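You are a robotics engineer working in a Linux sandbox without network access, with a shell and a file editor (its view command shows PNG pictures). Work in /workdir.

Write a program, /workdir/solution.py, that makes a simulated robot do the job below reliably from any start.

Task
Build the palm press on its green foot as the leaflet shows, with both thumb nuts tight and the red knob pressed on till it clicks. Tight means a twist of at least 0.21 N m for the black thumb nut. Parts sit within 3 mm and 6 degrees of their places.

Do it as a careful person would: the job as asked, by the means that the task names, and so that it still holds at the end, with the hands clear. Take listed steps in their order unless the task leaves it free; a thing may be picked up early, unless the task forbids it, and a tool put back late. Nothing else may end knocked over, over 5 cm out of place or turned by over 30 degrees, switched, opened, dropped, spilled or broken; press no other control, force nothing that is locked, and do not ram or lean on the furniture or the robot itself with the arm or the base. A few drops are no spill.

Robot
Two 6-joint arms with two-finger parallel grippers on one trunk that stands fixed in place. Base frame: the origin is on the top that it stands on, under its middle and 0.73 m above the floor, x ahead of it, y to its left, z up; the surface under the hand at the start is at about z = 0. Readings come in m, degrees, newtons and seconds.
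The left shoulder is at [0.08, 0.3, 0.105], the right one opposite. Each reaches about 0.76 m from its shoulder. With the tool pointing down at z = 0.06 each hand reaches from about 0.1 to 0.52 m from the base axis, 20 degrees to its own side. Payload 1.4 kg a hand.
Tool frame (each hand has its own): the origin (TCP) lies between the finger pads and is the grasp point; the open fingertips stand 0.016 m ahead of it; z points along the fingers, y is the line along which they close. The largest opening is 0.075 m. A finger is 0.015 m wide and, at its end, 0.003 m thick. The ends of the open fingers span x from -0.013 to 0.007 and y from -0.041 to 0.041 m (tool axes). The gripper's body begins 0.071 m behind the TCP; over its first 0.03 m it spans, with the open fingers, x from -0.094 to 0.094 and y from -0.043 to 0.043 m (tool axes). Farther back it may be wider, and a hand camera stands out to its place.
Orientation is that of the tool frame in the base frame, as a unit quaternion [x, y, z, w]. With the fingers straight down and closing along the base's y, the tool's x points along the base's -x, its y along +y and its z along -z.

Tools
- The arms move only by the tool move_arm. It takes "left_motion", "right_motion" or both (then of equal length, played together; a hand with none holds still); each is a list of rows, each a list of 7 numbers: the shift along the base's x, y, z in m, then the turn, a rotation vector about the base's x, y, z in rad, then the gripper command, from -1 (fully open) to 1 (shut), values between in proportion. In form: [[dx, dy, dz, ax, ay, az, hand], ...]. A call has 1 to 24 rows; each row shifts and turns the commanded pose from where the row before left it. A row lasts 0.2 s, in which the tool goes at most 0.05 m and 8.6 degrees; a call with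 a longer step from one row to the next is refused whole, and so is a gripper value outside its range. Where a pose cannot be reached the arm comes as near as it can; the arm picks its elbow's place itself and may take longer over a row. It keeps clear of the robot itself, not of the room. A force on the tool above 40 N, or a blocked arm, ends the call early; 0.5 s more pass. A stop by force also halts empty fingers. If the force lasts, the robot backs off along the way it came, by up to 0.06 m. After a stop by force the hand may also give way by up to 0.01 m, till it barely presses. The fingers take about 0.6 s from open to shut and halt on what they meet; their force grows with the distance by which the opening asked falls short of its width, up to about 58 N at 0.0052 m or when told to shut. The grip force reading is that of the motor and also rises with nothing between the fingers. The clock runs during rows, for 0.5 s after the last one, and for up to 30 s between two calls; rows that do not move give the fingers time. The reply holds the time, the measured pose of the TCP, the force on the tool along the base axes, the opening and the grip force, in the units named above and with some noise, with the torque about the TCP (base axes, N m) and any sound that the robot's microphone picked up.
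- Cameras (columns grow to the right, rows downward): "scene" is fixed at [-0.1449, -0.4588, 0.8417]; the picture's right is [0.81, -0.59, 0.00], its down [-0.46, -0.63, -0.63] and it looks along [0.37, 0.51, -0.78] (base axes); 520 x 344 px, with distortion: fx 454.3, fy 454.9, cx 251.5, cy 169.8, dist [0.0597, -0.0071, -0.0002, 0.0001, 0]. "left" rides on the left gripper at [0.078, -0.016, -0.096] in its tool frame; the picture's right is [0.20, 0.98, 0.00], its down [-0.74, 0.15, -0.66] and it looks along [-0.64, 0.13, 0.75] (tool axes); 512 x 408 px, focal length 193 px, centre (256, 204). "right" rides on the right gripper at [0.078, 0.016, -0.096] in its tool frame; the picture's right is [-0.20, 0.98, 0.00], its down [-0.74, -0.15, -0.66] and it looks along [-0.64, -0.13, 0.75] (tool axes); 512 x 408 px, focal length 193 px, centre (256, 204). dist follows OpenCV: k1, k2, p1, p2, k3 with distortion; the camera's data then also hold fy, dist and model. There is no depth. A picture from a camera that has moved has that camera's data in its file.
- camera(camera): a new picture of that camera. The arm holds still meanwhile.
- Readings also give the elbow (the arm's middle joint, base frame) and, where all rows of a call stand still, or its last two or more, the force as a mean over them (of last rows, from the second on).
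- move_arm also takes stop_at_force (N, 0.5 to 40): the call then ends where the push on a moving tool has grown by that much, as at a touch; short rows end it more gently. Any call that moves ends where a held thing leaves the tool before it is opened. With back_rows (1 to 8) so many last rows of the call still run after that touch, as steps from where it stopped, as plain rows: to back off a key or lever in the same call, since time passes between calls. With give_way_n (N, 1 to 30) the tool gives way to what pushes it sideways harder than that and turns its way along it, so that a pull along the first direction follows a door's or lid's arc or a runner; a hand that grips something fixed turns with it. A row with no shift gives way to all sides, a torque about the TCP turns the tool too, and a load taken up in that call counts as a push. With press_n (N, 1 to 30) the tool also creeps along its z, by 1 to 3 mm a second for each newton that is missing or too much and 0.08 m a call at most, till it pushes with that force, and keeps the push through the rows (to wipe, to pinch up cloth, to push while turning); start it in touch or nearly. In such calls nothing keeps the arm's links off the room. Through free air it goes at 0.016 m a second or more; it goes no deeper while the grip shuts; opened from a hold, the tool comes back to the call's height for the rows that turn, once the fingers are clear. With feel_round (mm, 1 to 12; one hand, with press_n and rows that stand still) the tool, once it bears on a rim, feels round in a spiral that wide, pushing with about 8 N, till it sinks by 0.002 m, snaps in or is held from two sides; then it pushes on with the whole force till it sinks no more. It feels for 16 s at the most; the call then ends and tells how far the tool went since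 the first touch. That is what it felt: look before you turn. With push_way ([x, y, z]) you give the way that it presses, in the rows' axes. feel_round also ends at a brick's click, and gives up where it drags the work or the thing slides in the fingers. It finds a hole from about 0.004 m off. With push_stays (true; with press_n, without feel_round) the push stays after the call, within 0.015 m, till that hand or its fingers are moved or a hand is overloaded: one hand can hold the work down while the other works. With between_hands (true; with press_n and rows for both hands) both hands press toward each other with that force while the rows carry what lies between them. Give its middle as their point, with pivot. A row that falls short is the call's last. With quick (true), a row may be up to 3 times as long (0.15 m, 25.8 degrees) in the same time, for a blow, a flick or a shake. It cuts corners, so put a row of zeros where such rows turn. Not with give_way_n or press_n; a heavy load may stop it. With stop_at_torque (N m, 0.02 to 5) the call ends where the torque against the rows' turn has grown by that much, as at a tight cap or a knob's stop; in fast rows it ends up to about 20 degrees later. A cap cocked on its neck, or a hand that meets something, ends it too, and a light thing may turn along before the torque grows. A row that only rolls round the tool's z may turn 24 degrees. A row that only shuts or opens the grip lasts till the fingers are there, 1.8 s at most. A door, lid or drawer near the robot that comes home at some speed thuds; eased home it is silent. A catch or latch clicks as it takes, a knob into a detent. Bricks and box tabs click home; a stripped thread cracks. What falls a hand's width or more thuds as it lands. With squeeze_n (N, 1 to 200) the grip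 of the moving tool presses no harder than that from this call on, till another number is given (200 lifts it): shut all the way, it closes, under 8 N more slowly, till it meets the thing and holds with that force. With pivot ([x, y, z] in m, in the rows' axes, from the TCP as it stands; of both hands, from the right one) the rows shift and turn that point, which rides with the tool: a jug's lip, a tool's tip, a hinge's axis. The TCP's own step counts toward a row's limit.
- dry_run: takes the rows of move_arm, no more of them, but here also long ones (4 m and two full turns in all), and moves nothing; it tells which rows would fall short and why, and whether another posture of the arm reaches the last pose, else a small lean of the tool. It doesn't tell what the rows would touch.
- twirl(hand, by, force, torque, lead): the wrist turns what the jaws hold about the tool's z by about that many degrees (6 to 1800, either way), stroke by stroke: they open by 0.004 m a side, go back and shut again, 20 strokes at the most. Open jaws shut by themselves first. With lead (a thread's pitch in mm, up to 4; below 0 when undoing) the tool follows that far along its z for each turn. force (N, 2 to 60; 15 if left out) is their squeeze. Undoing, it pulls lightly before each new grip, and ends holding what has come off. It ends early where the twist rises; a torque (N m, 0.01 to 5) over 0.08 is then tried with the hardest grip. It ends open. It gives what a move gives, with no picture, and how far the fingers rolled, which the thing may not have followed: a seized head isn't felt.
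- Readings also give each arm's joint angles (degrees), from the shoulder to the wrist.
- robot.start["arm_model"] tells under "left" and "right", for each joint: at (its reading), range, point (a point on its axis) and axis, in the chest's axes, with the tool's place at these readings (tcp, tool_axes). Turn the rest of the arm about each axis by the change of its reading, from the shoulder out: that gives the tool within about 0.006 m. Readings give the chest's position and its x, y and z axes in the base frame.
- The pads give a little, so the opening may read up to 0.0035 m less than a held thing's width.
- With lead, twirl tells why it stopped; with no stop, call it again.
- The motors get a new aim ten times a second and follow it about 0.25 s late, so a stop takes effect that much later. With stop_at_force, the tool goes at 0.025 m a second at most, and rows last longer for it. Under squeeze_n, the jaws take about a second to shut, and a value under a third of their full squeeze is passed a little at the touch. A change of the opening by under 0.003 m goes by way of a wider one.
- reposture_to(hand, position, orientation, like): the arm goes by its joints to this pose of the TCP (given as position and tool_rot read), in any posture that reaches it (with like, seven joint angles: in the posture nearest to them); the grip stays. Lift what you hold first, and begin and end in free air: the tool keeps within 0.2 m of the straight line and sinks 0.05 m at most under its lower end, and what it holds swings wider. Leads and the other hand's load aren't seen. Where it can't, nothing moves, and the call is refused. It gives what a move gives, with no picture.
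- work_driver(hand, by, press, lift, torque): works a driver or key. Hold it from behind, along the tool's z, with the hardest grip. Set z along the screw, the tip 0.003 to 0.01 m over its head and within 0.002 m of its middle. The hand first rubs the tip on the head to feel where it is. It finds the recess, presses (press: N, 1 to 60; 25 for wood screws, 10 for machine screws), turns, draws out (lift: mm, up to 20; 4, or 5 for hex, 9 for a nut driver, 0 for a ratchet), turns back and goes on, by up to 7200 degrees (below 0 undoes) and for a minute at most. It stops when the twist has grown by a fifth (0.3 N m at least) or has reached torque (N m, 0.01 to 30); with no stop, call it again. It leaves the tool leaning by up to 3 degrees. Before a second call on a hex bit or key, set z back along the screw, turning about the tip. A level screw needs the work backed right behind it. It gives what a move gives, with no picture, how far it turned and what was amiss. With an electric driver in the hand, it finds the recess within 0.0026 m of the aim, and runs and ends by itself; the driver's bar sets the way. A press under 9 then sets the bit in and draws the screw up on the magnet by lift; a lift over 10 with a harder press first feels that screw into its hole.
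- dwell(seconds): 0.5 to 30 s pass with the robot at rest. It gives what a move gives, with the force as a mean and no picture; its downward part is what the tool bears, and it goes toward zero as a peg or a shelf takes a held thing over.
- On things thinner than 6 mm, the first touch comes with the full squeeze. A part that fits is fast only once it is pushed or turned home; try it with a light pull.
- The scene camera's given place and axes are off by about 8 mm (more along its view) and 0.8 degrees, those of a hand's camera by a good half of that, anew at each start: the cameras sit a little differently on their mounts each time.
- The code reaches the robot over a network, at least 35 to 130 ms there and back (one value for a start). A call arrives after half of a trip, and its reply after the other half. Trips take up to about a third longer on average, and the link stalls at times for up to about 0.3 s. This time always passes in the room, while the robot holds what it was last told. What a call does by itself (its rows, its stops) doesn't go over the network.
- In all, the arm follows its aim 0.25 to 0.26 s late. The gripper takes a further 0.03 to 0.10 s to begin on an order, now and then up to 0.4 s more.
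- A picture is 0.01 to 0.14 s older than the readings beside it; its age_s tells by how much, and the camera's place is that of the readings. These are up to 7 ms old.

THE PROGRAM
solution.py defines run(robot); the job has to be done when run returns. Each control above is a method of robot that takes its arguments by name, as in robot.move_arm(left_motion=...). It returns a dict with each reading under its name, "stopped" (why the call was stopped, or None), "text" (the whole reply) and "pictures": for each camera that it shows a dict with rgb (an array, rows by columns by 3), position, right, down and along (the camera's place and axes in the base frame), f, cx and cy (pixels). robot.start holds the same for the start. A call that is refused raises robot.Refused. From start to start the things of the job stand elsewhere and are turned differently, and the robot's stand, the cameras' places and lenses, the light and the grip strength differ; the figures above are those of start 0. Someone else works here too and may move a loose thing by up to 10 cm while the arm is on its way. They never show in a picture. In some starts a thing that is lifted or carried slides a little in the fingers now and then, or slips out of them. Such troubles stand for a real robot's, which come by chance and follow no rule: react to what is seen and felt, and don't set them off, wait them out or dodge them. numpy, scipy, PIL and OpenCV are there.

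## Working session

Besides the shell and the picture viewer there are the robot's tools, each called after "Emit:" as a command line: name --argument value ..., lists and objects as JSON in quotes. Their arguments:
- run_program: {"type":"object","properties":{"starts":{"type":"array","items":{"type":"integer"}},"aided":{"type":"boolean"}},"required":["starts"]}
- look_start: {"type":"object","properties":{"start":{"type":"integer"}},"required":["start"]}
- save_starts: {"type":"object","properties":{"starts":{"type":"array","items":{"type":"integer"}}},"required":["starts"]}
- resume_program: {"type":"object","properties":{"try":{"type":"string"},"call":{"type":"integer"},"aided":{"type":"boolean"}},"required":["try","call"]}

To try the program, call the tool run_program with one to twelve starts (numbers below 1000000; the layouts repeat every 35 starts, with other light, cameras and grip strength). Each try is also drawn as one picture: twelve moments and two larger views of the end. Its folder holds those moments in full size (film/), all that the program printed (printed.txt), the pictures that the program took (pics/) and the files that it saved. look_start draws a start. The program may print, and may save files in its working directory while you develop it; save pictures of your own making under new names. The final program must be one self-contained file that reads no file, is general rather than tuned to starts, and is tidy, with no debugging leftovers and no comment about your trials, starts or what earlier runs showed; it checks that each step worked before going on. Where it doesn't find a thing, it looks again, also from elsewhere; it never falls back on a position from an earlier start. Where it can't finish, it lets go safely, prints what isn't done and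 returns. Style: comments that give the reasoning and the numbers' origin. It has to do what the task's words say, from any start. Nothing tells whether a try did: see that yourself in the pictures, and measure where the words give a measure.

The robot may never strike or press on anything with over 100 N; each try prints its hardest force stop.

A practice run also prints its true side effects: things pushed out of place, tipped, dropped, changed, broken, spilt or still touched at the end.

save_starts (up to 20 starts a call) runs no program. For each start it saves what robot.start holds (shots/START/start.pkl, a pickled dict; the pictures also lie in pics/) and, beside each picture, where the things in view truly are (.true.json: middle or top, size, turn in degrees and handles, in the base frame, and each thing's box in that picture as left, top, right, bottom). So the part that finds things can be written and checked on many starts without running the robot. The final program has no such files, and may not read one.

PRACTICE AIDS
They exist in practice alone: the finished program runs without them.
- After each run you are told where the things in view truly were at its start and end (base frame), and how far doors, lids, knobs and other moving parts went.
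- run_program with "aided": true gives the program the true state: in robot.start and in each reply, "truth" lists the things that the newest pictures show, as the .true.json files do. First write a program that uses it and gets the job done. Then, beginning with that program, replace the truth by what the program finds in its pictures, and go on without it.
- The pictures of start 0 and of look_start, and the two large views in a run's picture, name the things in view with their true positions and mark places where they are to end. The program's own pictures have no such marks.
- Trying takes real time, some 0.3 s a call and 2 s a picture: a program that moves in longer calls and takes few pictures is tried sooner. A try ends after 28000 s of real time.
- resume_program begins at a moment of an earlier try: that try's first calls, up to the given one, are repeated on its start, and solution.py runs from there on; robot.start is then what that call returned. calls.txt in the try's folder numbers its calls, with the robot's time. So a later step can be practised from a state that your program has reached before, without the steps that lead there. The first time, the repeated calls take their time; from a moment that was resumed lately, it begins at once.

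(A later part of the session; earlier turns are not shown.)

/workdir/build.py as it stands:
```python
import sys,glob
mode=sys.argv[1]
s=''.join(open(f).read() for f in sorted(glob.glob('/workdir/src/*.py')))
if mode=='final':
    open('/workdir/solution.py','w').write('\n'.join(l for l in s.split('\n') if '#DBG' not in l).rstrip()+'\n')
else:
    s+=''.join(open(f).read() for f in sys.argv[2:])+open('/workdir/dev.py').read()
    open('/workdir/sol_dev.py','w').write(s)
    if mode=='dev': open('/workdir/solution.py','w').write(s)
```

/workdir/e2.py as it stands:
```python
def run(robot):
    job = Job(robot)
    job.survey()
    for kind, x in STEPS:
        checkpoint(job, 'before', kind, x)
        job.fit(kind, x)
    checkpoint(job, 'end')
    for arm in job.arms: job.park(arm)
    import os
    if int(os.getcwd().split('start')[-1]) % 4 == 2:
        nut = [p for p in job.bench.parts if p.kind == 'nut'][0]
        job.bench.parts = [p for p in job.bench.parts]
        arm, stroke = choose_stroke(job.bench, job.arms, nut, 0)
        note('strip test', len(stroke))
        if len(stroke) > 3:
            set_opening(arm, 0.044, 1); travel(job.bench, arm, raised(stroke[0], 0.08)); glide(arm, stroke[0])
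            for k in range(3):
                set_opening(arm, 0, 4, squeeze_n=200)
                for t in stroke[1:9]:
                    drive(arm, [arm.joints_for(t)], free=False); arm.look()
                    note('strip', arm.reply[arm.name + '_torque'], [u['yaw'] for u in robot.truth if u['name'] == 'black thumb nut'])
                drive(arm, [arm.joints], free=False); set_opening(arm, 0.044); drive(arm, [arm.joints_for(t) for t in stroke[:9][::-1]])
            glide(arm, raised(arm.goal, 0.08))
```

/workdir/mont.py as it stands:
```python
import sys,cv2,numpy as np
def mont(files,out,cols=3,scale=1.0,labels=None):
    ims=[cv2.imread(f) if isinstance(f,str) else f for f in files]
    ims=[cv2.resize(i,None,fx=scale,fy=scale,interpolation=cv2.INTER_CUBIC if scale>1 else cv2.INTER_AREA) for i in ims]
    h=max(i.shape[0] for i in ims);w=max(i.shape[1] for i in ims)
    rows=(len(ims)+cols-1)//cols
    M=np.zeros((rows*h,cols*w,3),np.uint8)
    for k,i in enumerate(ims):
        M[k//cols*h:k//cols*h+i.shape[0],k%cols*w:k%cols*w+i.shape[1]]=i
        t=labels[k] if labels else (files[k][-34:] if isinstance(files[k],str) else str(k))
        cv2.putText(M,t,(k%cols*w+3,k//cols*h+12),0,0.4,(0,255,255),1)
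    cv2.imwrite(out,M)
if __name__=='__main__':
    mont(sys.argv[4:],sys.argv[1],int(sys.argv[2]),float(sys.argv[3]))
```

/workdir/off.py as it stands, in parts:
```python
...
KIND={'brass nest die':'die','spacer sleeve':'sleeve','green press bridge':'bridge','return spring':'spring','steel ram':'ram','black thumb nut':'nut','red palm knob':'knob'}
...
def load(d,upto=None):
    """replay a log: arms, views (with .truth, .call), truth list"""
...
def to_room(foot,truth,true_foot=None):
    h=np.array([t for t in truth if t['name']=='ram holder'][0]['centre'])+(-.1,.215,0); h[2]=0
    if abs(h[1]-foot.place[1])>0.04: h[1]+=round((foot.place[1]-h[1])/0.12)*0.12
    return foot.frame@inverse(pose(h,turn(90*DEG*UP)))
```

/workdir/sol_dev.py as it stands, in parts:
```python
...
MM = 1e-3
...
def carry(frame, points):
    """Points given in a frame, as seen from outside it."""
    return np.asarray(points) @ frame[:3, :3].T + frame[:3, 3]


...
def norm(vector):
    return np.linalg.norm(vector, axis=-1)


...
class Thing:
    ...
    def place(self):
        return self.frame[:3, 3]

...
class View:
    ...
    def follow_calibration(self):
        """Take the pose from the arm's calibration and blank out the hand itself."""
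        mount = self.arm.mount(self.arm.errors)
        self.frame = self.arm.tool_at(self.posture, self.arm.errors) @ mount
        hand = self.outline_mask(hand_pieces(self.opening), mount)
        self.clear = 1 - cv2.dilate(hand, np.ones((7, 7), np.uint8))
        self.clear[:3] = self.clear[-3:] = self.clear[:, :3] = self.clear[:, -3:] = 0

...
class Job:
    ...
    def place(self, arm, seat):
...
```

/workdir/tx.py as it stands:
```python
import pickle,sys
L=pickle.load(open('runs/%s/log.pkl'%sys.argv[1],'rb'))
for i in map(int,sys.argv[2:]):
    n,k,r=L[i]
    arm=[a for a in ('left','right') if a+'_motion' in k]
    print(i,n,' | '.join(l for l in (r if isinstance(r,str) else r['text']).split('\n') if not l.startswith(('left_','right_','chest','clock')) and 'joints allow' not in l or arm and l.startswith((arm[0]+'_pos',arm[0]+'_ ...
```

Emit:
run_program --starts '[12,25,26,27,28,29,30,31,32,33,34]' --aided true

```text
start 12: the program ran to its end; ended at 131 s after 79 calls; force stops 0; side effects: none; picture: runs/018_start12/film.png
truly, at the start (base frame, m): brass nest die middle [0.403, 0.065, 0.01], turned 72.0 degrees; spacer sleeve middle [0.363, -0.129, 0.038], turned 124.0 degrees; spacer sleeve middle [0.279, 0.18, 0.038], turned 45.0 degrees; green press bridge middle [0.174, -0.31, 0.012], turned 118.0 degrees; return spring middle [0.425, -0.313, 0.008], turned 178.0 degrees; steel ram middle [0.162, -0.064, 0.051], turned -140.0 degrees; black thumb nut middle [0.257, 0.111, 0.008], turned -167.0 degrees; black thumb nut middle [0.331, -0.176, 0.008], turned -89.0 degrees; red palm knob middle [0.363, -0.033, 0.016], turned 36.0 degrees; big plunger middle [0.387, 0.283, 0.016], turned -60.0 degrees; short steel spring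 coils middle [0.387, 0.327, 0.016], slid to 0.0 (shut 0.0, open 0.007); return spring coils middle [0.425, -0.313, 0.023], slid to 0.0 (shut 0.0, open 0.014); big plunger middle [0.349, 0.283, 0.016], turned -130.0 degrees; short steel spring middle [0.387, 0.327, 0.009], turned 90.0 degrees; ram holder middle [0.38, -0.255, 0.019], turned -90.0 degrees; short steel spring coils middle [0.349, 0.327, 0.016], slid to 0.0 (shut 0.0, open 0.007)
truly, at the end (base frame, m): brass nest die middle [0.403, 0.065, 0.01], turned 72.0 degrees; spacer sleeve middle [0.363, -0.129, 0.038], turned 124.0 degrees; spacer sleeve middle [0.279, 0.18, 0.038], turned 45.0 degrees; green press bridge middle [0.174, -0.31, 0.012], turned 118.0 degrees; return spring middle [0.425, -0.313, 0.008], turned 178.0 degrees; steel ram middle [0.162, -0.064, 0.051], turned -140.0 degrees; black thumb nut middle [0.257, 0.111, 0.008], turned -167.0 degrees; black thumb nut middle [0.331, -0.176, 0.008], turned -89.0 degrees; red palm knob middle [0.363, -0.033, 0.016], turned 36.0 degrees; return spring coils middle [0.425, -0.313, 0.023], slid to 0.0 (shut 0.0, open 0.014); big plunger middle [0.311, 0.283, 0.016], turned 160.0 degrees; big plunger middle [0.273, 0.283, 0.016], turned 90.0 degrees; ram holder middle [0.38, -0.255, 0.019], turned -90.0 degrees; spring and plunger holder middle [0.33, 0.305, 0.006], turned -90.0 degrees; set of cord locks leaflet middle [0.544, 0.5, 0.133], turned -90.0 degrees
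truly, parts that move: short steel spring coils slides from 0 (shut) to 7 (open) mm: 0 at the start, 0 to 0 on the way, 0 at the end; return spring coils slides from 0 (shut) to 14 (open) mm: 0 at the start, 0 to 0 on the way, 0 at the end
[]

start 25: the program ran to its end; ended at 128 s after 78 calls; force stops 0; side effects: none; picture: runs/018_start25/film.png
truly, at the start (base frame, m): brass nest die middle [0.489, 0.376, 0.01], turned 54.0 degrees; spacer sleeve middle [0.127, 0.219, 0.038], turned -85.0 degrees; spacer sleeve middle [0.295, 0.336, 0.038], turned -108.0 degrees; green press bridge middle [0.16, 0.02, 0.012], turned -14.0 degrees; return spring middle [0.41, 0.282, 0.008], turned -76.0 degrees; steel ram middle [0.159, 0.17, 0.051], turned -36.0 degrees; black thumb nut middle [0.355, 0.382, 0.008], turned 84.0 degrees; black thumb nut middle [0.147, 0.355, 0.008], turned 158.0 degrees; red palm knob middle [0.292, -0.193, 0.016], turned -156.0 degrees; return spring coils middle [0.41, 0.282, 0.023], slid to 0.0 (shut 0.0, open 0.014); big plunger middle [0.387, 0.483, 0.016], turned -60.0 degrees; big plunger middle [0.349, 0.483, 0.016], turned -130.0 degrees; big plunger middle [0.311, 0.483, 0.016], turned 160.0 degrees; big plunger middle [0.273, 0.483, 0.016], turned 90.0 degrees; spring and plunger holder middle [0.33, 0.505, 0.006], turned -90.0 degrees; short steel spring coils middle [0.387, 0.527, 0.016], slid to 0.0 (shut 0.0, open 0.007)
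truly, at the end (base frame, m): brass nest die middle [0.489, 0.376, 0.01], turned 54.0 degrees; spacer sleeve middle [0.127, 0.219, 0.038], turned -85.0 degrees; spacer sleeve middle [0.295, 0.336, 0.038], turned -108.0 degrees; green press bridge middle [0.16, 0.02, 0.012], turned -14.0 degrees; return spring middle [0.41, 0.282, 0.008], turned -76.0 degrees; steel ram middle [0.159, 0.17, 0.051], turned -36.0 degrees; black thumb nut middle [0.355, 0.382, 0.008], turned 84.0 degrees; black thumb nut middle [0.147, 0.355, 0.008], turned 158.0 degrees; red palm knob middle [0.292, -0.193, 0.016], turned -156.0 degrees; return spring coils middle [0.41, 0.282, 0.023], slid to 0.0 (shut 0.0, open 0.014); big plunger middle [0.311, 0.483, 0.016], turned 160.0 degrees; big plunger middle [0.349, 0.483, 0.016], turned -130.0 degrees; big plunger middle [0.273, 0.483, 0.016], turned 90.0 degrees; big plunger middle [0.387, 0.483, 0.016], turned -60.0 degrees; spring and plunger holder middle [0.33, 0.505, 0.006], turned -90.0 degrees; short steel spring coils middle [0.273, 0.527, 0.016], slid to 0.0 (shut 0.0, open 0.007)
truly, parts that move: return spring coils slides from 0 (shut) to 14 (open) mm: 0 at the start, 0 to 0 on the way, 0 at the end; short steel spring coils slides from 0 (shut) to 7 (open) mm: 0 at the start, 0 to 0 on the way, 0 at the end
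[]

start 26: the program ran to its end; ended at 129 s after 79 calls; force stops 0; side effects: none; picture: runs/018_start26/film.png
truly, at the start (base frame, m): brass nest die middle [0.214, 0.207, 0.01], turned 161.0 degrees; spacer sleeve middle [0.402, 0.241, 0.038], turned -77.0 degrees; spacer sleeve middle [0.241, 0.318, 0.038], turned -59.0 degrees; green press bridge middle [0.152, 0.054, 0.012], turned -13.0 degrees; return spring middle [0.114, -0.148, 0.008], turned 143.0 degrees; steel ram middle [0.395, 0.018, 0.051], turned 109.0 degrees; black thumb nut middle [0.324, 0.232, 0.008], turned -46.0 degrees; black thumb nut middle [0.372, 0.145, 0.008], turned -38.0 degrees; red palm knob middle [0.291, -0.079, 0.016], turned -154.0 degrees; big plunger middle [0.387, 0.383, 0.016], turned -60.0 degrees; big plunger middle [0.349, 0.383, 0.016], turned -130.0 degrees; big plunger middle [0.311, 0.383, 0.016], turned 160.0 degrees; short steel spring coils middle [0.387, 0.427, 0.016], slid to 0.0 (shut 0.0, open 0.007); spring and plunger holder middle [0.33, 0.405, 0.006], turned -90.0 degrees; short steel spring coils middle [0.349, 0.427, 0.016], slid to 0.0 (shut 0.0, open 0.007); ram holder middle [0.38, -0.155, 0.019], turned -90.0 degrees
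truly, at the end (base frame, m): brass nest die middle [0.214, 0.207, 0.01], turned 161.0 degrees; spacer sleeve middle [0.402, 0.241, 0.038], turned -77.0 degrees; spacer sleeve middle [0.241, 0.318, 0.038], turned -59.0 degrees; green press bridge middle [0.152, 0.054, 0.012], turned -13.0 degrees; return spring middle [0.114, -0.148, 0.008], turned 143.0 degrees; steel ram middle [0.395, 0.018, 0.051], turned 109.0 degrees; black thumb nut middle [0.324, 0.232, 0.008], turned -46.0 degrees; black thumb nut middle [0.372, 0.145, 0.008], turned -38.0 degrees; red palm knob middle [0.291, -0.079, 0.016], turned -154.0 degrees; big plunger middle [0.311, 0.383, 0.016], turned 160.0 degrees; big plunger middle [0.349, 0.383, 0.016], turned -130.0 degrees; big plunger middle [0.273, 0.383, 0.016], turned 90.0 degrees; big plunger middle [0.387, 0.383, 0.016], turned -60.0 degrees; spring and plunger holder middle [0.33, 0.405, 0.006], turned -90.0 degrees; ram holder middle [0.38, -0.155, 0.019], turned -90.0 degrees; set of cord locks leaflet middle [0.544, 0.6, 0.133], turned -90.0 degrees
truly, parts that move: short steel spring coils slides from 0 (shut) to 7 (open) mm: 0 at the start, 0 to 0 on the way, 0 at the end; return spring coils slides from 0 (shut) to 14 (open) mm: 0 at the start, 0 to 0 on the way, 0 at the end
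[]

start 27: the program ran to its end; ended at 128 s after 79 calls; force stops 0; side effects: none; picture: runs/018_start27/film.png
truly, at the start (base frame, m): brass nest die middle [0.305, 0.005, 0.01], turned 117.0 degrees; spacer sleeve middle [0.218, 0.247, 0.038], turned 152.0 degrees; spacer sleeve middle [0.336, 0.166, 0.038], turned -77.0 degrees; green press bridge middle [0.086, -0.029, 0.012], turned -97.0 degrees; black thumb nut middle [0.307, 0.267, 0.008], turned -84.0 degrees; red palm knob middle [0.429, 0.123, 0.016], turned 129.0 degrees; palm press leaflet middle [0.59, 0.215, 0.133], turned -87.0 degrees; big plunger middle [0.387, 0.483, 0.016], turned -60.0 degrees; big plunger middle [0.349, 0.483, 0.016], turned -130.0 degrees; big plunger middle [0.311, 0.483, 0.016], turned 160.0 degrees; spring and plunger holder middle [0.33, 0.505, 0.006], turned -90.0 degrees; short steel spring coils middle [0.387, 0.527, 0.016], slid to 0.0 (shut 0.0, open 0.007); short steel spring coils middle [0.349, 0.527, 0.016], slid to 0.0 (shut 0.0, open 0.007); short steel spring middle [0.349, 0.527, 0.009], turned 90.0 degrees; ram holder middle [0.38, -0.055, 0.019], turned -90.0 degrees; set of cord locks leaflet middle [0.544, 0.7, 0.133], turned -90.0 degrees
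truly, at the end (base frame, m): brass nest die middle [0.305, 0.005, 0.01], turned 117.0 degrees; spacer sleeve middle [0.218, 0.247, 0.038], turned 152.0 degrees; spacer sleeve middle [0.336, 0.166, 0.038], turned -77.0 degrees; green press bridge middle [0.086, -0.029, 0.012], turned -97.0 degrees; return spring middle [0.14, 0.222, 0.008], turned -68.0 degrees; black thumb nut middle [0.173, 0.163, 0.008], turned -115.0 degrees; black thumb nut middle [0.307, 0.267, 0.008], turned -84.0 degrees; red palm knob middle [0.429, 0.123, 0.016], turned 129.0 degrees; big plunger middle [0.311, 0.483, 0.016], turned 160.0 degrees; big plunger middle [0.349, 0.483, 0.016], turned -130.0 degrees; big plunger middle [0.387, 0.483, 0.016], turned -60.0 degrees; spring and plunger holder middle [0.33, 0.505, 0.006], turned -90.0 degrees; return spring coils middle [0.14, 0.222, 0.023], slid to 0.0 (shut 0.0, open 0.014); palm press leaflet middle [0.59, 0.215, 0.133], turned -87.0 degrees
truly, parts that move: short steel spring coils slides from 0 (shut) to 7 (open) mm: 0 at the start, 0 to 0 on the way, 0 at the end; return spring coils slides from 0 (shut) to 14 (open) mm: 0 at the start, 0 to 0 on the way, 0 at the end
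[]

start 28: the program ran to its end; ended at 131 s after 79 calls; force stops 0; side effects: none; picture: runs/018_start28/film.png
truly, at the start (base frame, m): brass nest die middle [0.275, 0.207, 0.01], turned 64.0 degrees; spacer sleeve middle [0.194, 0.102, 0.038], turned 119.0 degrees; spacer sleeve middle [0.337, -0.009, 0.038], turned 42.0 degrees; green press bridge middle [0.345, -0.158, 0.012], turned -10.0 degrees; steel ram middle [0.101, -0.151, 0.051], turned 169.0 degrees; black thumb nut middle [0.369, 0.098, 0.008], turned 143.0 degrees; red palm knob middle [0.209, 0.037, 0.016], turned -48.0 degrees; big plunger middle [0.387, 0.283, 0.016], turned -60.0 degrees; short steel spring coils middle [0.387, 0.327, 0.016], slid to 0.0 (shut 0.0, open 0.007); big plunger middle [0.349, 0.283, 0.016], turned -130.0 degrees; short steel spring middle [0.387, 0.327, 0.009], turned 90.0 degrees; ram holder middle [0.38, -0.255, 0.019], turned -90.0 degrees; short steel spring coils middle [0.349, 0.327, 0.016], slid to 0.0 (shut 0.0, open 0.007); short steel spring middle [0.349, 0.327, 0.009], turned 90.0 degrees; spring and plunger holder middle [0.33, 0.305, 0.006], turned -90.0 degrees; big plunger middle [0.311, 0.283, 0.016], turned 160.0 degrees
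truly, at the end (base frame, m): brass nest die middle [0.275, 0.207, 0.01], turned 64.0 degrees; spacer sleeve middle [0.194, 0.102, 0.038], turned 119.0 degrees; spacer sleeve middle [0.337, -0.009, 0.038], turned 42.0 degrees; green press bridge middle [0.345, -0.158, 0.012], turned -10.0 degrees; steel ram middle [0.101, -0.151, 0.051], turned 169.0 degrees; black thumb nut middle [0.301, 0.132, 0.008], turned 55.0 degrees; black thumb nut middle [0.369, 0.098, 0.008], turned 143.0 degrees; red palm knob middle [0.209, 0.037, 0.016], turned -48.0 degrees; short steel spring coils middle [0.273, 0.327, 0.016], slid to 0.0 (shut 0.0, open 0.007); big plunger middle [0.311, 0.283, 0.016], turned 160.0 degrees; big plunger middle [0.349, 0.283, 0.016], turned -130.0 degrees; big plunger middle [0.273, 0.283, 0.016], turned 90.0 degrees; spring and plunger holder middle [0.33, 0.305, 0.006], turned -90.0 degrees; ram holder middle [0.38, -0.255, 0.019], turned -90.0 degrees; set of cord locks leaflet middle [0.544, 0.5, 0.133], turned -90.0 degrees
truly, parts that move: short steel spring coils slides from 0 (shut) to 7 (open) mm: 0 at the start, 0 to 0 on the way, 0 at the end; return spring coils slides from 0 (shut) to 14 (open) mm: 0 at the start, 0 to 0 on the way, 0 at the end
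[]

start 29: the program ran to its end; ended at 135 s after 80 calls; force stops 0; side effects: none; picture: runs/018_start29/film.png
truly, at the start (base frame, m): brass nest die middle [0.207, 0.129, 0.01], turned -143.0 degrees; spacer sleeve middle [0.096, 0.013, 0.038], turned 116.0 degrees; spacer sleeve middle [0.373, 0.03, 0.038], turned -91.0 degrees; green press bridge middle [0.253, -0.131, 0.012], turned 3.0 degrees; return spring middle [0.319, -0.029, 0.008], turned 31.0 degrees; steel ram middle [0.166, -0.056, 0.051], turned 61.0 degrees; black thumb nut middle [0.14, 0.155, 0.008], turned 0.0 degrees; black thumb nut middle [0.291, 0.022, 0.008], turned 77.0 degrees; red palm knob middle [0.256, -0.201, 0.016], turned 156.0 degrees; big plunger middle [0.337, 0.333, 0.016], turned -60.0 degrees; ram holder middle [0.33, -0.205, 0.019], turned -90.0 degrees; short steel spring coils middle [0.337, 0.377, 0.016], slid to 0.0 (shut 0.0, open 0.007); big plunger middle [0.299, 0.333, 0.016], turned -130.0 degrees; short steel spring middle [0.337, 0.377, 0.009], turned 90.0 degrees; short steel spring coils middle [0.299, 0.377, 0.016], slid to 0.0 (shut 0.0, open 0.007); short steel spring middle [0.299, 0.377, 0.009], turned 90.0 degrees
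truly, at the end (base frame, m): brass nest die middle [0.207, 0.129, 0.01], turned -143.0 degrees; spacer sleeve middle [0.096, 0.013, 0.038], turned 116.0 degrees; spacer sleeve middle [0.373, 0.03, 0.038], turned -91.0 degrees; green press bridge middle [0.253, -0.131, 0.012], turned 3.0 degrees; return spring middle [0.319, -0.029, 0.008], turned 31.0 degrees; steel ram middle [0.166, -0.056, 0.051], turned 61.0 degrees; black thumb nut middle [0.14, 0.155, 0.008], turned 0.0 degrees; black thumb nut middle [0.291, 0.022, 0.008], turned 77.0 degrees; red palm knob middle [0.256, -0.201, 0.016], turned 156.0 degrees; big plunger middle [0.299, 0.333, 0.016], turned -130.0 degrees; big plunger middle [0.337, 0.333, 0.016], turned -60.0 degrees; big plunger middle [0.261, 0.333, 0.016], turned 160.0 degrees; ram holder middle [0.33, -0.205, 0.019], turned -90.0 degrees; big plunger middle [0.223, 0.333, 0.016], turned 90.0 degrees; short steel spring coils middle [0.223, 0.377, 0.016], slid to 0.0 (shut 0.0, open 0.007); spring and plunger holder middle [0.28, 0.355, 0.006], turned -90.0 degrees
truly, parts that move: short steel spring coils slides from 0 (shut) to 7 (open) mm: 0 at the start, 0 to 0 on the way, 0 at the end; return spring coils slides from 0 (shut) to 14 (open) mm: 0 at the start, 0 to 0 on the way, 0 at the end
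[]

start 30: the program ran to its end; ended at 129 s after 78 calls; force stops 0; side effects: none; picture: runs/018_start30/film.png
truly, at the start (base frame, m): brass nest die middle [0.43, 0.054, 0.01], turned 54.0 degrees; spacer sleeve middle [0.354, 0.172, 0.038], turned 86.0 degrees; spacer sleeve middle [0.267, 0.387, 0.038], turned -39.0 degrees; green press bridge middle [0.305, 0.046, 0.012], turned -175.0 degrees; return spring middle [0.352, -0.115, 0.008], turned 92.0 degrees; steel ram middle [0.434, 0.158, 0.051], turned 81.0 degrees; black thumb nut middle [0.46, 0.323, 0.008], turned -11.0 degrees; black thumb nut middle [0.375, 0.278, 0.008], turned -1.0 degrees; return spring coils middle [0.352, -0.115, 0.023], slid to 0.0 (shut 0.0, open 0.014); big plunger middle [0.387, 0.483, 0.016], turned -60.0 degrees; big plunger middle [0.349, 0.483, 0.016], turned -130.0 degrees; big plunger middle [0.311, 0.483, 0.016], turned 160.0 degrees; spring and plunger holder middle [0.33, 0.505, 0.006], turned -90.0 degrees; short steel spring coils middle [0.387, 0.527, 0.016], slid to 0.0 (shut 0.0, open 0.007); short steel spring middle [0.387, 0.527, 0.009], turned 90.0 degrees; short steel spring coils middle [0.349, 0.527, 0.016], slid to 0.0 (shut 0.0, open 0.007)
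truly, at the end (base frame, m): brass nest die middle [0.43, 0.054, 0.01], turned 54.0 degrees; spacer sleeve middle [0.354, 0.172, 0.038], turned 86.0 degrees; spacer sleeve middle [0.267, 0.387, 0.038], turned -39.0 degrees; green press bridge middle [0.305, 0.046, 0.012], turned -175.0 degrees; return spring middle [0.352, -0.115, 0.008], turned 92.0 degrees; steel ram middle [0.434, 0.158, 0.051], turned 81.0 degrees; black thumb nut middle [0.46, 0.323, 0.008], turned -11.0 degrees; black thumb nut middle [0.375, 0.278, 0.008], turned -1.0 degrees; red palm knob middle [0.149, 0.069, 0.016], turned 46.0 degrees; big plunger middle [0.311, 0.483, 0.016], turned 160.0 degrees; big plunger middle [0.349, 0.483, 0.016], turned -130.0 degrees; big plunger middle [0.387, 0.483, 0.016], turned -60.0 degrees; spring and plunger holder middle [0.33, 0.505, 0.006], turned -90.0 degrees; return spring coils middle [0.352, -0.115, 0.023], slid to 0.0 (shut 0.0, open 0.014)
truly, parts that move: return spring coils slides from 0 (shut) to 14 (open) mm: 0 at the start, 0 to 0 on the way, 0 at the end; short steel spring coils slides from 0 (shut) to 7 (open) mm: 0 at the start, 0 to 0 on the way, 0 at the end
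[]

start 31: the program ran to its end; ended at 131 s after 79 calls; force stops 0; side effects: none; picture: runs/018_start31/film.png
truly, at the start (base frame, m): brass nest die middle [0.403, 0.097, 0.01], turned -122.0 degrees; spacer sleeve middle [0.351, 0.3, 0.038], turned 161.0 degrees; spacer sleeve middle [0.421, 0.171, 0.038], turned -98.0 degrees; green press bridge middle [0.177, -0.015, 0.012], turned 142.0 degrees; return spring middle [0.405, -0.134, 0.008], turned 6.0 degrees; steel ram middle [0.339, 0.014, 0.051], turned 94.0 degrees; black thumb nut middle [0.177, 0.149, 0.008], turned -56.0 degrees; black thumb nut middle [0.167, 0.26, 0.008], turned -5.0 degrees; red palm knob middle [0.195, -0.132, 0.016], turned 158.0 degrees; return spring coils middle [0.405, -0.134, 0.023], slid to 0.0 (shut 0.0, open 0.014); big plunger middle [0.387, 0.483, 0.016], turned -60.0 degrees; big plunger middle [0.349, 0.483, 0.016], turned -130.0 degrees; big plunger middle [0.311, 0.483, 0.016], turned 160.0 degrees; big plunger middle [0.273, 0.483, 0.016], turned 90.0 degrees; spring and plunger holder middle [0.33, 0.505, 0.006], turned -90.0 degrees; short steel spring coils middle [0.387, 0.527, 0.016], slid to 0.0 (shut 0.0, open 0.007)
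truly, at the end (base frame, m): brass nest die middle [0.403, 0.097, 0.01], turned -122.0 degrees; spacer sleeve middle [0.351, 0.3, 0.038], turned 161.0 degrees; spacer sleeve middle [0.421, 0.171, 0.038], turned -98.0 degrees; green press bridge middle [0.177, -0.015, 0.012], turned 142.0 degrees; return spring middle [0.405, -0.134, 0.008], turned 6.0 degrees; steel ram middle [0.339, 0.014, 0.051], turned 94.0 degrees; black thumb nut middle [0.177, 0.149, 0.008], turned -56.0 degrees; black thumb nut middle [0.167, 0.26, 0.008], turned -5.0 degrees; red palm knob middle [0.195, -0.132, 0.016], turned 158.0 degrees; big plunger middle [0.311, 0.483, 0.016], turned 160.0 degrees; big plunger middle [0.273, 0.483, 0.016], turned 90.0 degrees; big plunger middle [0.349, 0.483, 0.016], turned -130.0 degrees; big plunger middle [0.387, 0.483, 0.016], turned -60.0 degrees; spring and plunger holder middle [0.33, 0.505, 0.006], turned -90.0 degrees; return spring coils middle [0.405, -0.134, 0.023], slid to 0.0 (shut 0.0, open 0.014)
truly, parts that move: return spring coils slides from 0 (shut) to 14 (open) mm: 0 at the start, 0 to 0 on the way, 0 at the end; short steel spring coils slides from 0 (shut) to 7 (open) mm: 0 at the start, 0 to 0 on the way, 0 at the end
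['sleeve', 'sleeve']

start 32: the program ran to its end; ended at 137 s after 79 calls; force stops 0; side effects: none; picture: runs/018_start32/film.png
truly, at the start (base frame, m): brass nest die middle [0.418, 0.055, 0.01], turned -171.0 degrees; spacer sleeve middle [0.409, -0.068, 0.038], turned -95.0 degrees; spacer sleeve middle [0.157, 0.224, 0.038], turned -48.0 degrees; green press bridge middle [0.115, 0.03, 0.012], turned -86.0 degrees; return spring middle [0.162, -0.124, 0.008], turned 87.0 degrees; steel ram middle [0.356, -0.125, 0.051], turned -61.0 degrees; black thumb nut middle [0.28, 0.164, 0.008], turned 78.0 degrees; black thumb nut middle [0.22, -0.017, 0.008], turned -131.0 degrees; red palm knob middle [0.25, -0.338, 0.016], turned 119.0 degrees; big plunger middle [0.387, 0.333, 0.016], turned -60.0 degrees; big plunger middle [0.349, 0.333, 0.016], turned -130.0 degrees; short steel spring coils middle [0.387, 0.377, 0.016], slid to 0.0 (shut 0.0, open 0.007); short steel spring middle [0.387, 0.377, 0.009], turned 90.0 degrees; big plunger middle [0.311, 0.333, 0.016], turned 160.0 degrees; short steel spring coils middle [0.349, 0.377, 0.016], slid to 0.0 (shut 0.0, open 0.007); spring and plunger holder middle [0.33, 0.355, 0.006], turned -90.0 degrees
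truly, at the end (base frame, m): brass nest die middle [0.418, 0.055, 0.01], turned -171.0 degrees; spacer sleeve middle [0.409, -0.068, 0.038], turned -95.0 degrees; spacer sleeve middle [0.157, 0.224, 0.038], turned -48.0 degrees; green press bridge middle [0.115, 0.03, 0.012], turned -86.0 degrees; return spring middle [0.162, -0.124, 0.008], turned 87.0 degrees; steel ram middle [0.356, -0.125, 0.051], turned -61.0 degrees; black thumb nut middle [0.28, 0.164, 0.008], turned 78.0 degrees; black thumb nut middle [0.22, -0.017, 0.008], turned -131.0 degrees; red palm knob middle [0.25, -0.338, 0.016], turned 119.0 degrees; big plunger middle [0.311, 0.333, 0.016], turned 160.0 degrees; big plunger middle [0.349, 0.333, 0.016], turned -130.0 degrees; big plunger middle [0.273, 0.333, 0.016], turned 90.0 degrees; ram holder middle [0.38, -0.205, 0.019], turned -90.0 degrees; big plunger middle [0.387, 0.333, 0.016], turned -60.0 degrees; spring and plunger holder middle [0.33, 0.355, 0.006], turned -90.0 degrees; set of cord locks leaflet middle [0.544, 0.55, 0.133], turned -90.0 degrees
truly, parts that move: short steel spring coils slides from 0 (shut) to 7 (open) mm: 0 at the start, 0 to 0 on the way, 0 at the end; return spring coils slides from 0 (shut) to 14 (open) mm: 0 at the start, 0 to 0 on the way, 0 at the end
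[]

start 33: the program ran to its end; ended at 127 s after 78 calls; force stops 0; side effects: none; picture: runs/018_start33/film.png
truly, at the start (base frame, m): brass nest die middle [0.234, 0.064, 0.01], turned 97.0 degrees; spacer sleeve middle [0.236, -0.211, 0.038], turned 55.0 degrees; spacer sleeve middle [0.364, -0.025, 0.038], turned 29.0 degrees; green press bridge middle [0.145, -0.144, 0.012], turned -177.0 degrees; steel ram middle [0.334, -0.167, 0.051], turned -46.0 degrees; black thumb nut middle [0.214, 0.195, 0.008], turned -107.0 degrees; black thumb nut middle [0.338, 0.086, 0.008], turned 74.0 degrees; red palm knob middle [0.214, -0.349, 0.016], turned 35.0 degrees; big plunger middle [0.387, 0.283, 0.016], turned -60.0 degrees; short steel spring coils middle [0.387, 0.327, 0.016], slid to 0.0 (shut 0.0, open 0.007); big plunger middle [0.349, 0.283, 0.016], turned -130.0 degrees; short steel spring middle [0.387, 0.327, 0.009], turned 90.0 degrees; ram holder middle [0.38, -0.255, 0.019], turned -90.0 degrees; short steel spring coils middle [0.349, 0.327, 0.016], slid to 0.0 (shut 0.0, open 0.007); short steel spring middle [0.349, 0.327, 0.009], turned 90.0 degrees; spring and plunger holder middle [0.33, 0.305, 0.006], turned -90.0 degrees
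truly, at the end (base frame, m): brass nest die middle [0.234, 0.064, 0.01], turned 97.0 degrees; spacer sleeve middle [0.236, -0.211, 0.038], turned 55.0 degrees; spacer sleeve middle [0.364, -0.025, 0.038], turned 29.0 degrees; green press bridge middle [0.145, -0.144, 0.012], turned -177.0 degrees; return spring middle [0.171, 0.01, 0.008], turned 120.0 degrees; steel ram middle [0.334, -0.167, 0.051], turned -46.0 degrees; black thumb nut middle [0.214, 0.195, 0.008], turned -107.0 degrees; black thumb nut middle [0.338, 0.086, 0.008], turned 74.0 degrees; red palm knob middle [0.214, -0.349, 0.016], turned 35.0 degrees; ram holder middle [0.38, -0.255, 0.019], turned -90.0 degrees; short steel spring coils middle [0.273, 0.327, 0.016], slid to 0.0 (shut 0.0, open 0.007); big plunger middle [0.311, 0.283, 0.016], turned 160.0 degrees; big plunger middle [0.273, 0.283, 0.016], turned 90.0 degrees; big plunger middle [0.349, 0.283, 0.016], turned -130.0 degrees; big plunger middle [0.387, 0.283, 0.016], turned -60.0 degrees; spring and plunger holder middle [0.33, 0.305, 0.006], turned -90.0 degrees
truly, parts that move: short steel spring coils slides from 0 (shut) to 7 (open) mm: 0 at the start, 0 to 0 on the way, 0 at the end; return spring coils slides from 0 (shut) to 14 (open) mm: 0 at the start, 0 to 0 on the way, 0 at the end
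[]

start 34: the program ran to its end; ended at 130 s after 80 calls; force stops 0; side effects: none; picture: runs/018_start34/film.png
truly, at the start (base frame, m): brass nest die middle [0.36, 0.195, 0.01], turned -149.0 degrees; spacer sleeve middle [0.302, 0.253, 0.038], turned -124.0 degrees; spacer sleeve middle [0.371, 0.095, 0.038], turned 25.0 degrees; green press bridge middle [0.341, -0.056, 0.012], turned -143.0 degrees; return spring middle [0.223, 0.094, 0.008], turned -96.0 degrees; steel ram middle [0.393, -0.228, 0.051], turned 62.0 degrees; black thumb nut middle [0.15, 0.212, 0.008], turned 60.0 degrees; black thumb nut middle [0.155, -0.086, 0.008], turned -124.0 degrees; red palm knob middle [0.272, -0.198, 0.016], turned -176.0 degrees; big plunger middle [0.387, 0.383, 0.016], turned -60.0 degrees; big plunger middle [0.349, 0.383, 0.016], turned -130.0 degrees; big plunger middle [0.311, 0.383, 0.016], turned 160.0 degrees; short steel spring coils middle [0.387, 0.427, 0.016], slid to 0.0 (shut 0.0, open 0.007); spring and plunger holder middle [0.33, 0.405, 0.006], turned -90.0 degrees; short steel spring coils middle [0.349, 0.427, 0.016], slid to 0.0 (shut 0.0, open 0.007); ram holder middle [0.38, -0.155, 0.019], turned -90.0 degrees
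truly, at the end (base frame, m): brass nest die middle [0.36, 0.195, 0.01], turned -149.0 degrees; spacer sleeve middle [0.302, 0.253, 0.038], turned -124.0 degrees; spacer sleeve middle [0.371, 0.095, 0.038], turned 25.0 degrees; green press bridge middle [0.341, -0.056, 0.012], turned -143.0 degrees; return spring middle [0.223, 0.094, 0.008], turned -96.0 degrees; black thumb nut middle [0.15, 0.212, 0.008], turned 60.0 degrees; black thumb nut middle [0.155, -0.086, 0.008], turned -124.0 degrees; big plunger middle [0.311, 0.383, 0.016], turned 160.0 degrees; big plunger middle [0.349, 0.383, 0.016], turned -130.0 degrees; big plunger middle [0.273, 0.383, 0.016], turned 90.0 degrees; big plunger middle [0.387, 0.383, 0.016], turned -60.0 degrees; spring and plunger holder middle [0.33, 0.405, 0.006], turned -90.0 degrees; ram holder middle [0.38, -0.155, 0.019], turned -90.0 degrees; return spring coils middle [0.223, 0.094, 0.023], slid to 0.0 (shut 0.0, open 0.014); set of cord locks leaflet middle [0.544, 0.6, 0.133], turned -90.0 degrees
truly, parts that move: short steel spring coils slides from 0 (shut) to 7 (open) mm: 0 at the start, 0 to 0 on the way, 0 at the end; return spring coils slides from 0 (shut) to 14 (open) mm: 0 at the start, 0 to 0 on the way, 0 at the end
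[]
```

```bash
cd /workdir && export OMP_NUM_THREADS=1 OPENBLAS_NUM_THREADS=1 && cat > t2.py <<'E'
# survey logs -> tmp/S<start>.pkl = (arms, views, foot, truth), calibrated
from off import *
sol_dev.note=lambda *a:None
for d in sys.argv[1:]:
    ck=sorted(glob.glob(d+'/ck*.pkl'))[0]; n=int(ck[-7:-4])
    arms,views,truth=load(d,n+1); job=pickle.load(open(ck,'rb'))[0]
    for a,b in zip(arms,job.arms): a.errors=b.errors; a.bench_colour=b.bench_colour; a.target=a.aim
    for v in views: v.follow_calibration()
    foot=job.bench.foot
    print(d[-7:],[l.split('calibrated')[1][:9] for l in open(d+'/notes.txt') if 'calibrated' in l],foot.place,end=' ')
    G=to_room(foot,truth)
    print([round(float(min([9]+[norm(carry(G,u['centre'])[:2]-t.place[:2]) for u in truth if KIND.get(u['name'])==t.kind])/MM),1) if t.frame is not None else None for t in job.bench.parts],'wall %.2f'%job.bench.wall, sum(u['name'] in KIND for u in truth))
    pickle.dump((arms,views,foot,truth),open('tmp/S%s.pkl'%d.split('start')[1],'wb'))
E
python3 build.py x e2.py; python3 t2.py runs/014_start* runs/017_start* runs/018_start*; df -h . | tail -1
```

```text
_start0 [' [15, 15]'] [ 0.273 -0.036  0.   ] [0.4, 0.9, 0.7, 0.2, 0.4, 0.2, 1.2, 0.4, 0.3] wall -0.65 9
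_start1 [' [14, 11]'] [0.234 0.11  0.   ] [0.6, 0.3, 0.5, 0.2, 0.3, 0.4, 1.3, 1.1, 1.1] wall -0.51 9
start10 [' [16, 15]'] [0.281 0.066 0.   ] [0.6, 0.1, 0.8, 0.4, 0.7, 0.2, 0.9, 0.7, 0.5] wall -0.54 9
start11 [' [15, 13]'] [0.223 0.064 0.   ] [0.2, 0.2, 0.6, 0.6, 0.8, 0.6, 1.8, 0.3, 0.6] wall -0.54 9
_start2 [' [16, 12]'] [0.279 0.112 0.   ] [0.8, 0.3, 0.2, 0.4, 0.2, 0.8, 2.4, 0.2, 0.4] wall -0.50 9
_start3 [' [16, 14]'] [0.283 0.064 0.   ] [1.0, 0.9, 0.6, 0.6, 0.1, 0.6, 1.1, None, 0.4] wall -0.55 9
_start4 [' [16, 15]'] [0.264 0.005 0.   ] [0.5, 0.9, 0.6, 0.6, 0.7, 0.2, 0.8, 0.7, 0.3] wall -0.61 9
_start5 [' [15, 13]'] [0.229 0.064 0.   ] [0.8, 0.2, 0.5, 0.3, 0.3, 0.4, 2.5, 0.3, 0.5] wall -0.54 9
_start6 [' [15, 15]'] [0.282 0.006 0.   ] [0.5, 0.7, 0.4, 0.3, 0.5, 0.4, 1.0, 0.5, 0.2] wall -0.61 9
_start7 [' [14, 16]'] [ 0.283 -0.053  0.   ] [0.4, 0.7, 0.7, 0.5, 0.8, 0.5, 3.6, 0.6, 0.8] wall -0.70 9
_start8 [' [15, 16]'] [0.275 0.055 0.   ] [22.2, 22.0, 22.5, 22.3, 22.3, 22.1, 21.9, 21.6, 22.1] wall -0.55 9
_start9 [' [14, 13]'] [0.221 0.058 0.   ] [0.3, 0.5, 0.7, 0.5, 0.5, 0.4, 1.6, 0.4, 0.8] wall -0.55 9
start13 [' [16, 12]'] [0.27  0.111 0.   ] [0.8, 0.3, 0.5, 1.0, 0.6, 0.4, 2.8, 0.3, 0.6] wall -0.50 9
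start14 [' [15, 14]'] [0.289 0.057 0.   ] [0.5, 0.5, 0.1, 0.8, 0.8, 0.8, 1.6, 0.8, 0.3] wall -0.55 9
start15 [' [15, 14]'] [0.28  0.059 0.   ] [0.5, 0.6, 0.1, 0.9, 0.8, 0.6, 1.6, 0.9, 0.3] wall -0.55 9
start16 [' [14, 14]'] [0.235 0.009 0.   ] [0.7, 1.0, 1.1, 0.9, 0.3, 0.8, 2.6, 1.1, 0.2] wall -0.60 9
start17 [' [10, 15]'] [ 0.281 -0.14   0.   ] [1.2, 0.2, 0.4, 0.3, 1.3, 0.2, 0.7, 0.8, 1.3] wall -0.70 9
start18 [' [15, 15]'] [0.279 0.066 0.   ] [0.5, 0.8, 0.2, 0.2, 0.1, 0.6, 0.5, 0.2, 0.2] wall -0.54 9
start19 [' [17, 12]'] [0.229 0.108 0.   ] [0.2, 0.3, 0.1, 1.1, 0.6, 0.9, 0.6, 0.7, 0.6] wall -0.53 9
start20 [' [14, 15]'] [0.285 0.06  0.   ] [0.2, 0.9, 0.3, 0.8, 0.2, 0.4, 2.5, 0.5, 0.7] wall -0.55 9
start21 [' [15, 15]'] [ 0.282 -0.045  0.   ] [0.6, 0.6, 0.5, 0.2, 0.7, 1.0, 2.5, 0.3, 0.2] wall -0.66 9
start22 [' [14, 11]'] [0.288 0.105 0.   ] [1.0, 0.5, 0.7, 0.8, 0.7, 0.3, 1.3, None, 0.6] wall -0.51 9
start23 [' [10, 15]'] [ 0.217 -0.295  0.   ] [1.7, 1.3, 0.8, 0.6, 0.1, 0.6, None, 0.3, 0.6] wall -0.70 9
start24 [' [16, 16]'] [0.275 0.062 0.   ] [0.7, 0.3, 0.2, 0.4, 0.2, 0.5, 0.9, 0.2, 0.5] wall -0.55 9
start12 [' [15, 15]'] [ 0.288 -0.041  0.   ] [1.2, 2.0, 0.3, 0.4, 0.3, 0.5, 4.4, 0.4, 1.0] wall -0.65 9
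start25 [' [16, 11]'] [0.271 0.161 0.   ] [0.3, 0.7, 0.2, 0.7, 0.3, 1.4, 2.0, 0.9, 0.1] wall -0.45 9
start26 [' [15, 14]'] [0.284 0.063 0.   ] [1.1, 0.9, 0.6, 0.6, 0.3, 0.4, 0.9, 1.4, 0.6] wall -0.55 9
start27 [' [17, 12]'] [0.277 0.166 0.   ] [0.7, 0.8, 1.2, 0.2, 0.5, 0.4, 0.5, 0.3, 0.4] wall -0.45 9
start28 [' [14, 16]'] [ 0.278 -0.036  0.   ] [0.3, 0.3, 0.8, 0.4, 0.6, 0.7, 1.3, 0.1, 0.3] wall -0.65 9
start29 [' [14, 15]'] [0.227 0.007 0.   ] [0.5, 0.5, 0.7, 0.5, 0.6, 0.4, 2.5, 0.6, 0.6] wall -0.61 9
start30 [' [15, 11]'] [0.273 0.163 0.   ] [0.9, 0.7, 0.3, 0.2, 0.6, 0.4, 1.9, 0.5, 1.0] wall -0.45 9
start31 [' [16, 12]'] [0.299 0.16  0.   ] [0.4, 0.5, 0.9, 0.6, None, 0.7, 2.3, None, 0.5] wall -0.45 9
start32 [' [15, 15]'] [0.27 0.   0.  ] [0.4, 0.3, 0.5, 0.3, 0.4, 0.8, 1.4, 0.1, 0.7] wall -0.62 9
start33 [' [15, 16]'] [ 0.281 -0.045  0.   ] [0.4, 0.6, 0.3, 1.1, 0.4, 0.5, 1.6, 0.2, 0.7] wall -0.66 9
start34 [' [15, 14]'] [0.276 0.062 0.   ] [0.4, 0.5, 0.5, 0.4, 0.5, 0.9, 1.1, 0.1, 0.2] wall -0.55 9
/dev/vda        252G  7.3G   74G   9% /
```

```bash
cd /workdir; for s in 0 1 2 3 4 5 6 7 8 9 10 11; do echo -n "$s: "; grep -h '\] tap' runs/014_start$s/notes.txt | awk '{printf "%s%s ", substr($4,1,3), $5}'; echo; done; grep -h -A3 'CK hover' runs/014_start7/notes.txt | grep measure | cut -c1-130; grep -n -B6 -A3 'TROUBLE' runs/014_start7/notes.txt | grep -v nudge| cut -c1-200 | head -40; python3 tx.py 014_start5 207 | cut -c1-900
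```

```text
0: die0 sle0 sle0 bri0 nut0 nut0 nut1 spr0 ram0 kno0 kno1 
1: die0 
2: die0 die1 
3: die0 sle0 sle1 sle0 bri0 nut0 nut0 nut1 
4: die0 sle0 sle0 bri0 nut0 nut0 spr0 ram0 ram1 kno0 
5: die0 sle0 sle0 bri0 nut0 
6: die0 sle0 sle0 bri0 nut0 nut1 
7: die0 sle0 sle0 bri0 nut0 nut0 nut1 spr0 spr1 
8: die0 die1 
9: die0 sle0 sle0 
10: die0 sle0 sle0 bri0 nut0 nut1 
11: die0 sle0 sle0 bri0 nut0 nut0 spr0 ram0 
[90 164s] measure die [-0.6  0.1  0.3 -0.   0.4  0. ] 0.320 [([0.282, -0.041, 0.034], 1)]
[90 164s] measure foot [ 0.2  0.3 -0.3 -0.  -0.  -0.3] 0.432 []
[116 191s] measure sleeve [-0.2  0.   0.2  0.1 -0.1  0. ] 0.494 [([0.277, -0.091, 0.169], 5)]
[116 191s] measure foot [-0.3  0.6  0.2  0.   0.   0. ] 0.450 []
[147 229s] measure sleeve [-0.1 -0.1  0.  -0.1  0.1  0. ] 0.586 [([0.281, 0.012, 0.166], 0)]
[147 229s] measure foot [ 0.4  0.2 -0.1  0.   0.  -0. ] 0.506 []
[200 307s] measure bridge [-0.2  0.3  0.3  0.1 -0.  -0.1] 0.444 [([0.28, -0.04, 0.138], 1)]
[200 307s] measure foot [ 0.2 -0.   0.   0.   0.  -0.1] 0.583 []
[228 336s] measure nut [-0.2  0.   0.2 -0.   0.   0. ] 0.547 [([0.28, -0.088, 0.138], 1)]
[228 336s] measure foot [ 0.3  0.5  0.2  0.   0.  -0.1] 0.437 []
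[228 336s] measure bridge [-0.1  0.4 -0.   0.  -0.  -0.2] 0.393 [([0.28, -0.041, 0.105], 0)]
[373 587s] measure nut [ 0.  -0.1 -0.1  0.  -0.1 -0. ] 0.527 [([0.279, 0.008, 0.139], 1)]
[373 587s] measure foot [-0.2 -0.1  0.1  0.   0.   0. ] 0.605 []
[373 587s] measure bridge [-0.5 -0.2  0.2  0.  -0.  -0. ] 0.545 [([0.28, -0.041, 0.105], 0)]
[523 842s] measure spring [-0.7 -0.  -0.   0.   0.3  0. ] 0.368 [([0.281, -0.041, 0.13], 1)]
[523 842s] measure foot [ 0.4  0.6 -0.1 -0.   0.  -0. ] 0.478 []
[523 842s] measure bridge [-0.2  0.5 -0.4  0.  -0.  -0.2] 0.475 [([0.28, -0.041, 0.105], 0)]
109-[170 258s] homed 2 [-0.206  0.42  -0.409]
110-[171 259s] gripped bridge 35.500 52.300
111-[173 260s] measure bridge [ 1.2  0.3  0.1  0.1 -0.3  0.3] 0.567 [([0.371, -0.359, 0.038], 1)]
112-[173 260s] travel right [ 0.283 -0.057  0.158] room 0.021 0.020 19 0.167 False
113-[174 263s] REPLY move_arm {'stopped': 'stopped in row 8 (right hand): the held thing left the tool; the commanded pose is now the measured one', 'stopped in row 8 (right hand)': 'the held thing le
114-[174 263s] STOPPED stopped in row 8 (right hand): the held thing left the tool; the commanded pose is now the measured one
115:[174 263s] TROUBLE the right arm stopped: stopped in row 8 (right hand): the held thing left the tool; the commanded pose is now the measured one
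116-[177 267s] CK trouble bridge
117-[178 268s] travel right [ 0.272 -0.32   0.14 ] room 0.077 0.020 17 0.163 False
118-[180 273s] travel right [ 0.207 -0.395  0.19 ] room 0.076 0.020 11 0.163 False
--
285-[549 868s] gripped ram 26.600 53.300
286-[551 870s] measure ram [-0.6 -0.3  0.3 -0.1 -0.  -0. ] 0.321 [([0.378, -0.128, 0.075], 2)]
287-[551 870s] travel right [ 0.28  -0.056  0.244] room 0.015 0.014 9 0.254 False
288-[552 872s] REPLY move_arm {'heard': 'thud'}
289-[553 873s] REPLY move_arm {'stopped': 'stopped in row 1 (right hand): the held thing left the tool; the commanded pose is now the measured one', 'stopped in row 1 (right hand)': 'the held thing le
290-[553 873s] STOPPED stopped in row 1 (right hand): the held thing left the tool; the commanded pose is now the measured one
291:[553 873s] TROUBLE the right arm stopped: stopped in row 1 (right hand): the held thing left the tool; the commanded pose is now the measured one
292-[556 876s] CK trouble ram
293-[557 878s] travel right [ 0.161 -0.14   0.19 ] room 0.057 0.020 14 0.180 False
294-[559 882s] travel right [ 0.257 -0.192  0.14 ] room 0.057 0.020 13 0.180 False
207 move_arm left_position: [0.1531, 0.2449, 0.0834] | left_wrist_force: [1.1, 1.1, 0.8] | left_joint angles: [22.0, -40.2, 0.0, 139.0, 78.1, 99.3, 80.5] | left hand out of reach, approached as far as the arm can: row 20 (row 20: the arm would meet the robot's body; short by 0.01 m and 0.0 degrees)
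```

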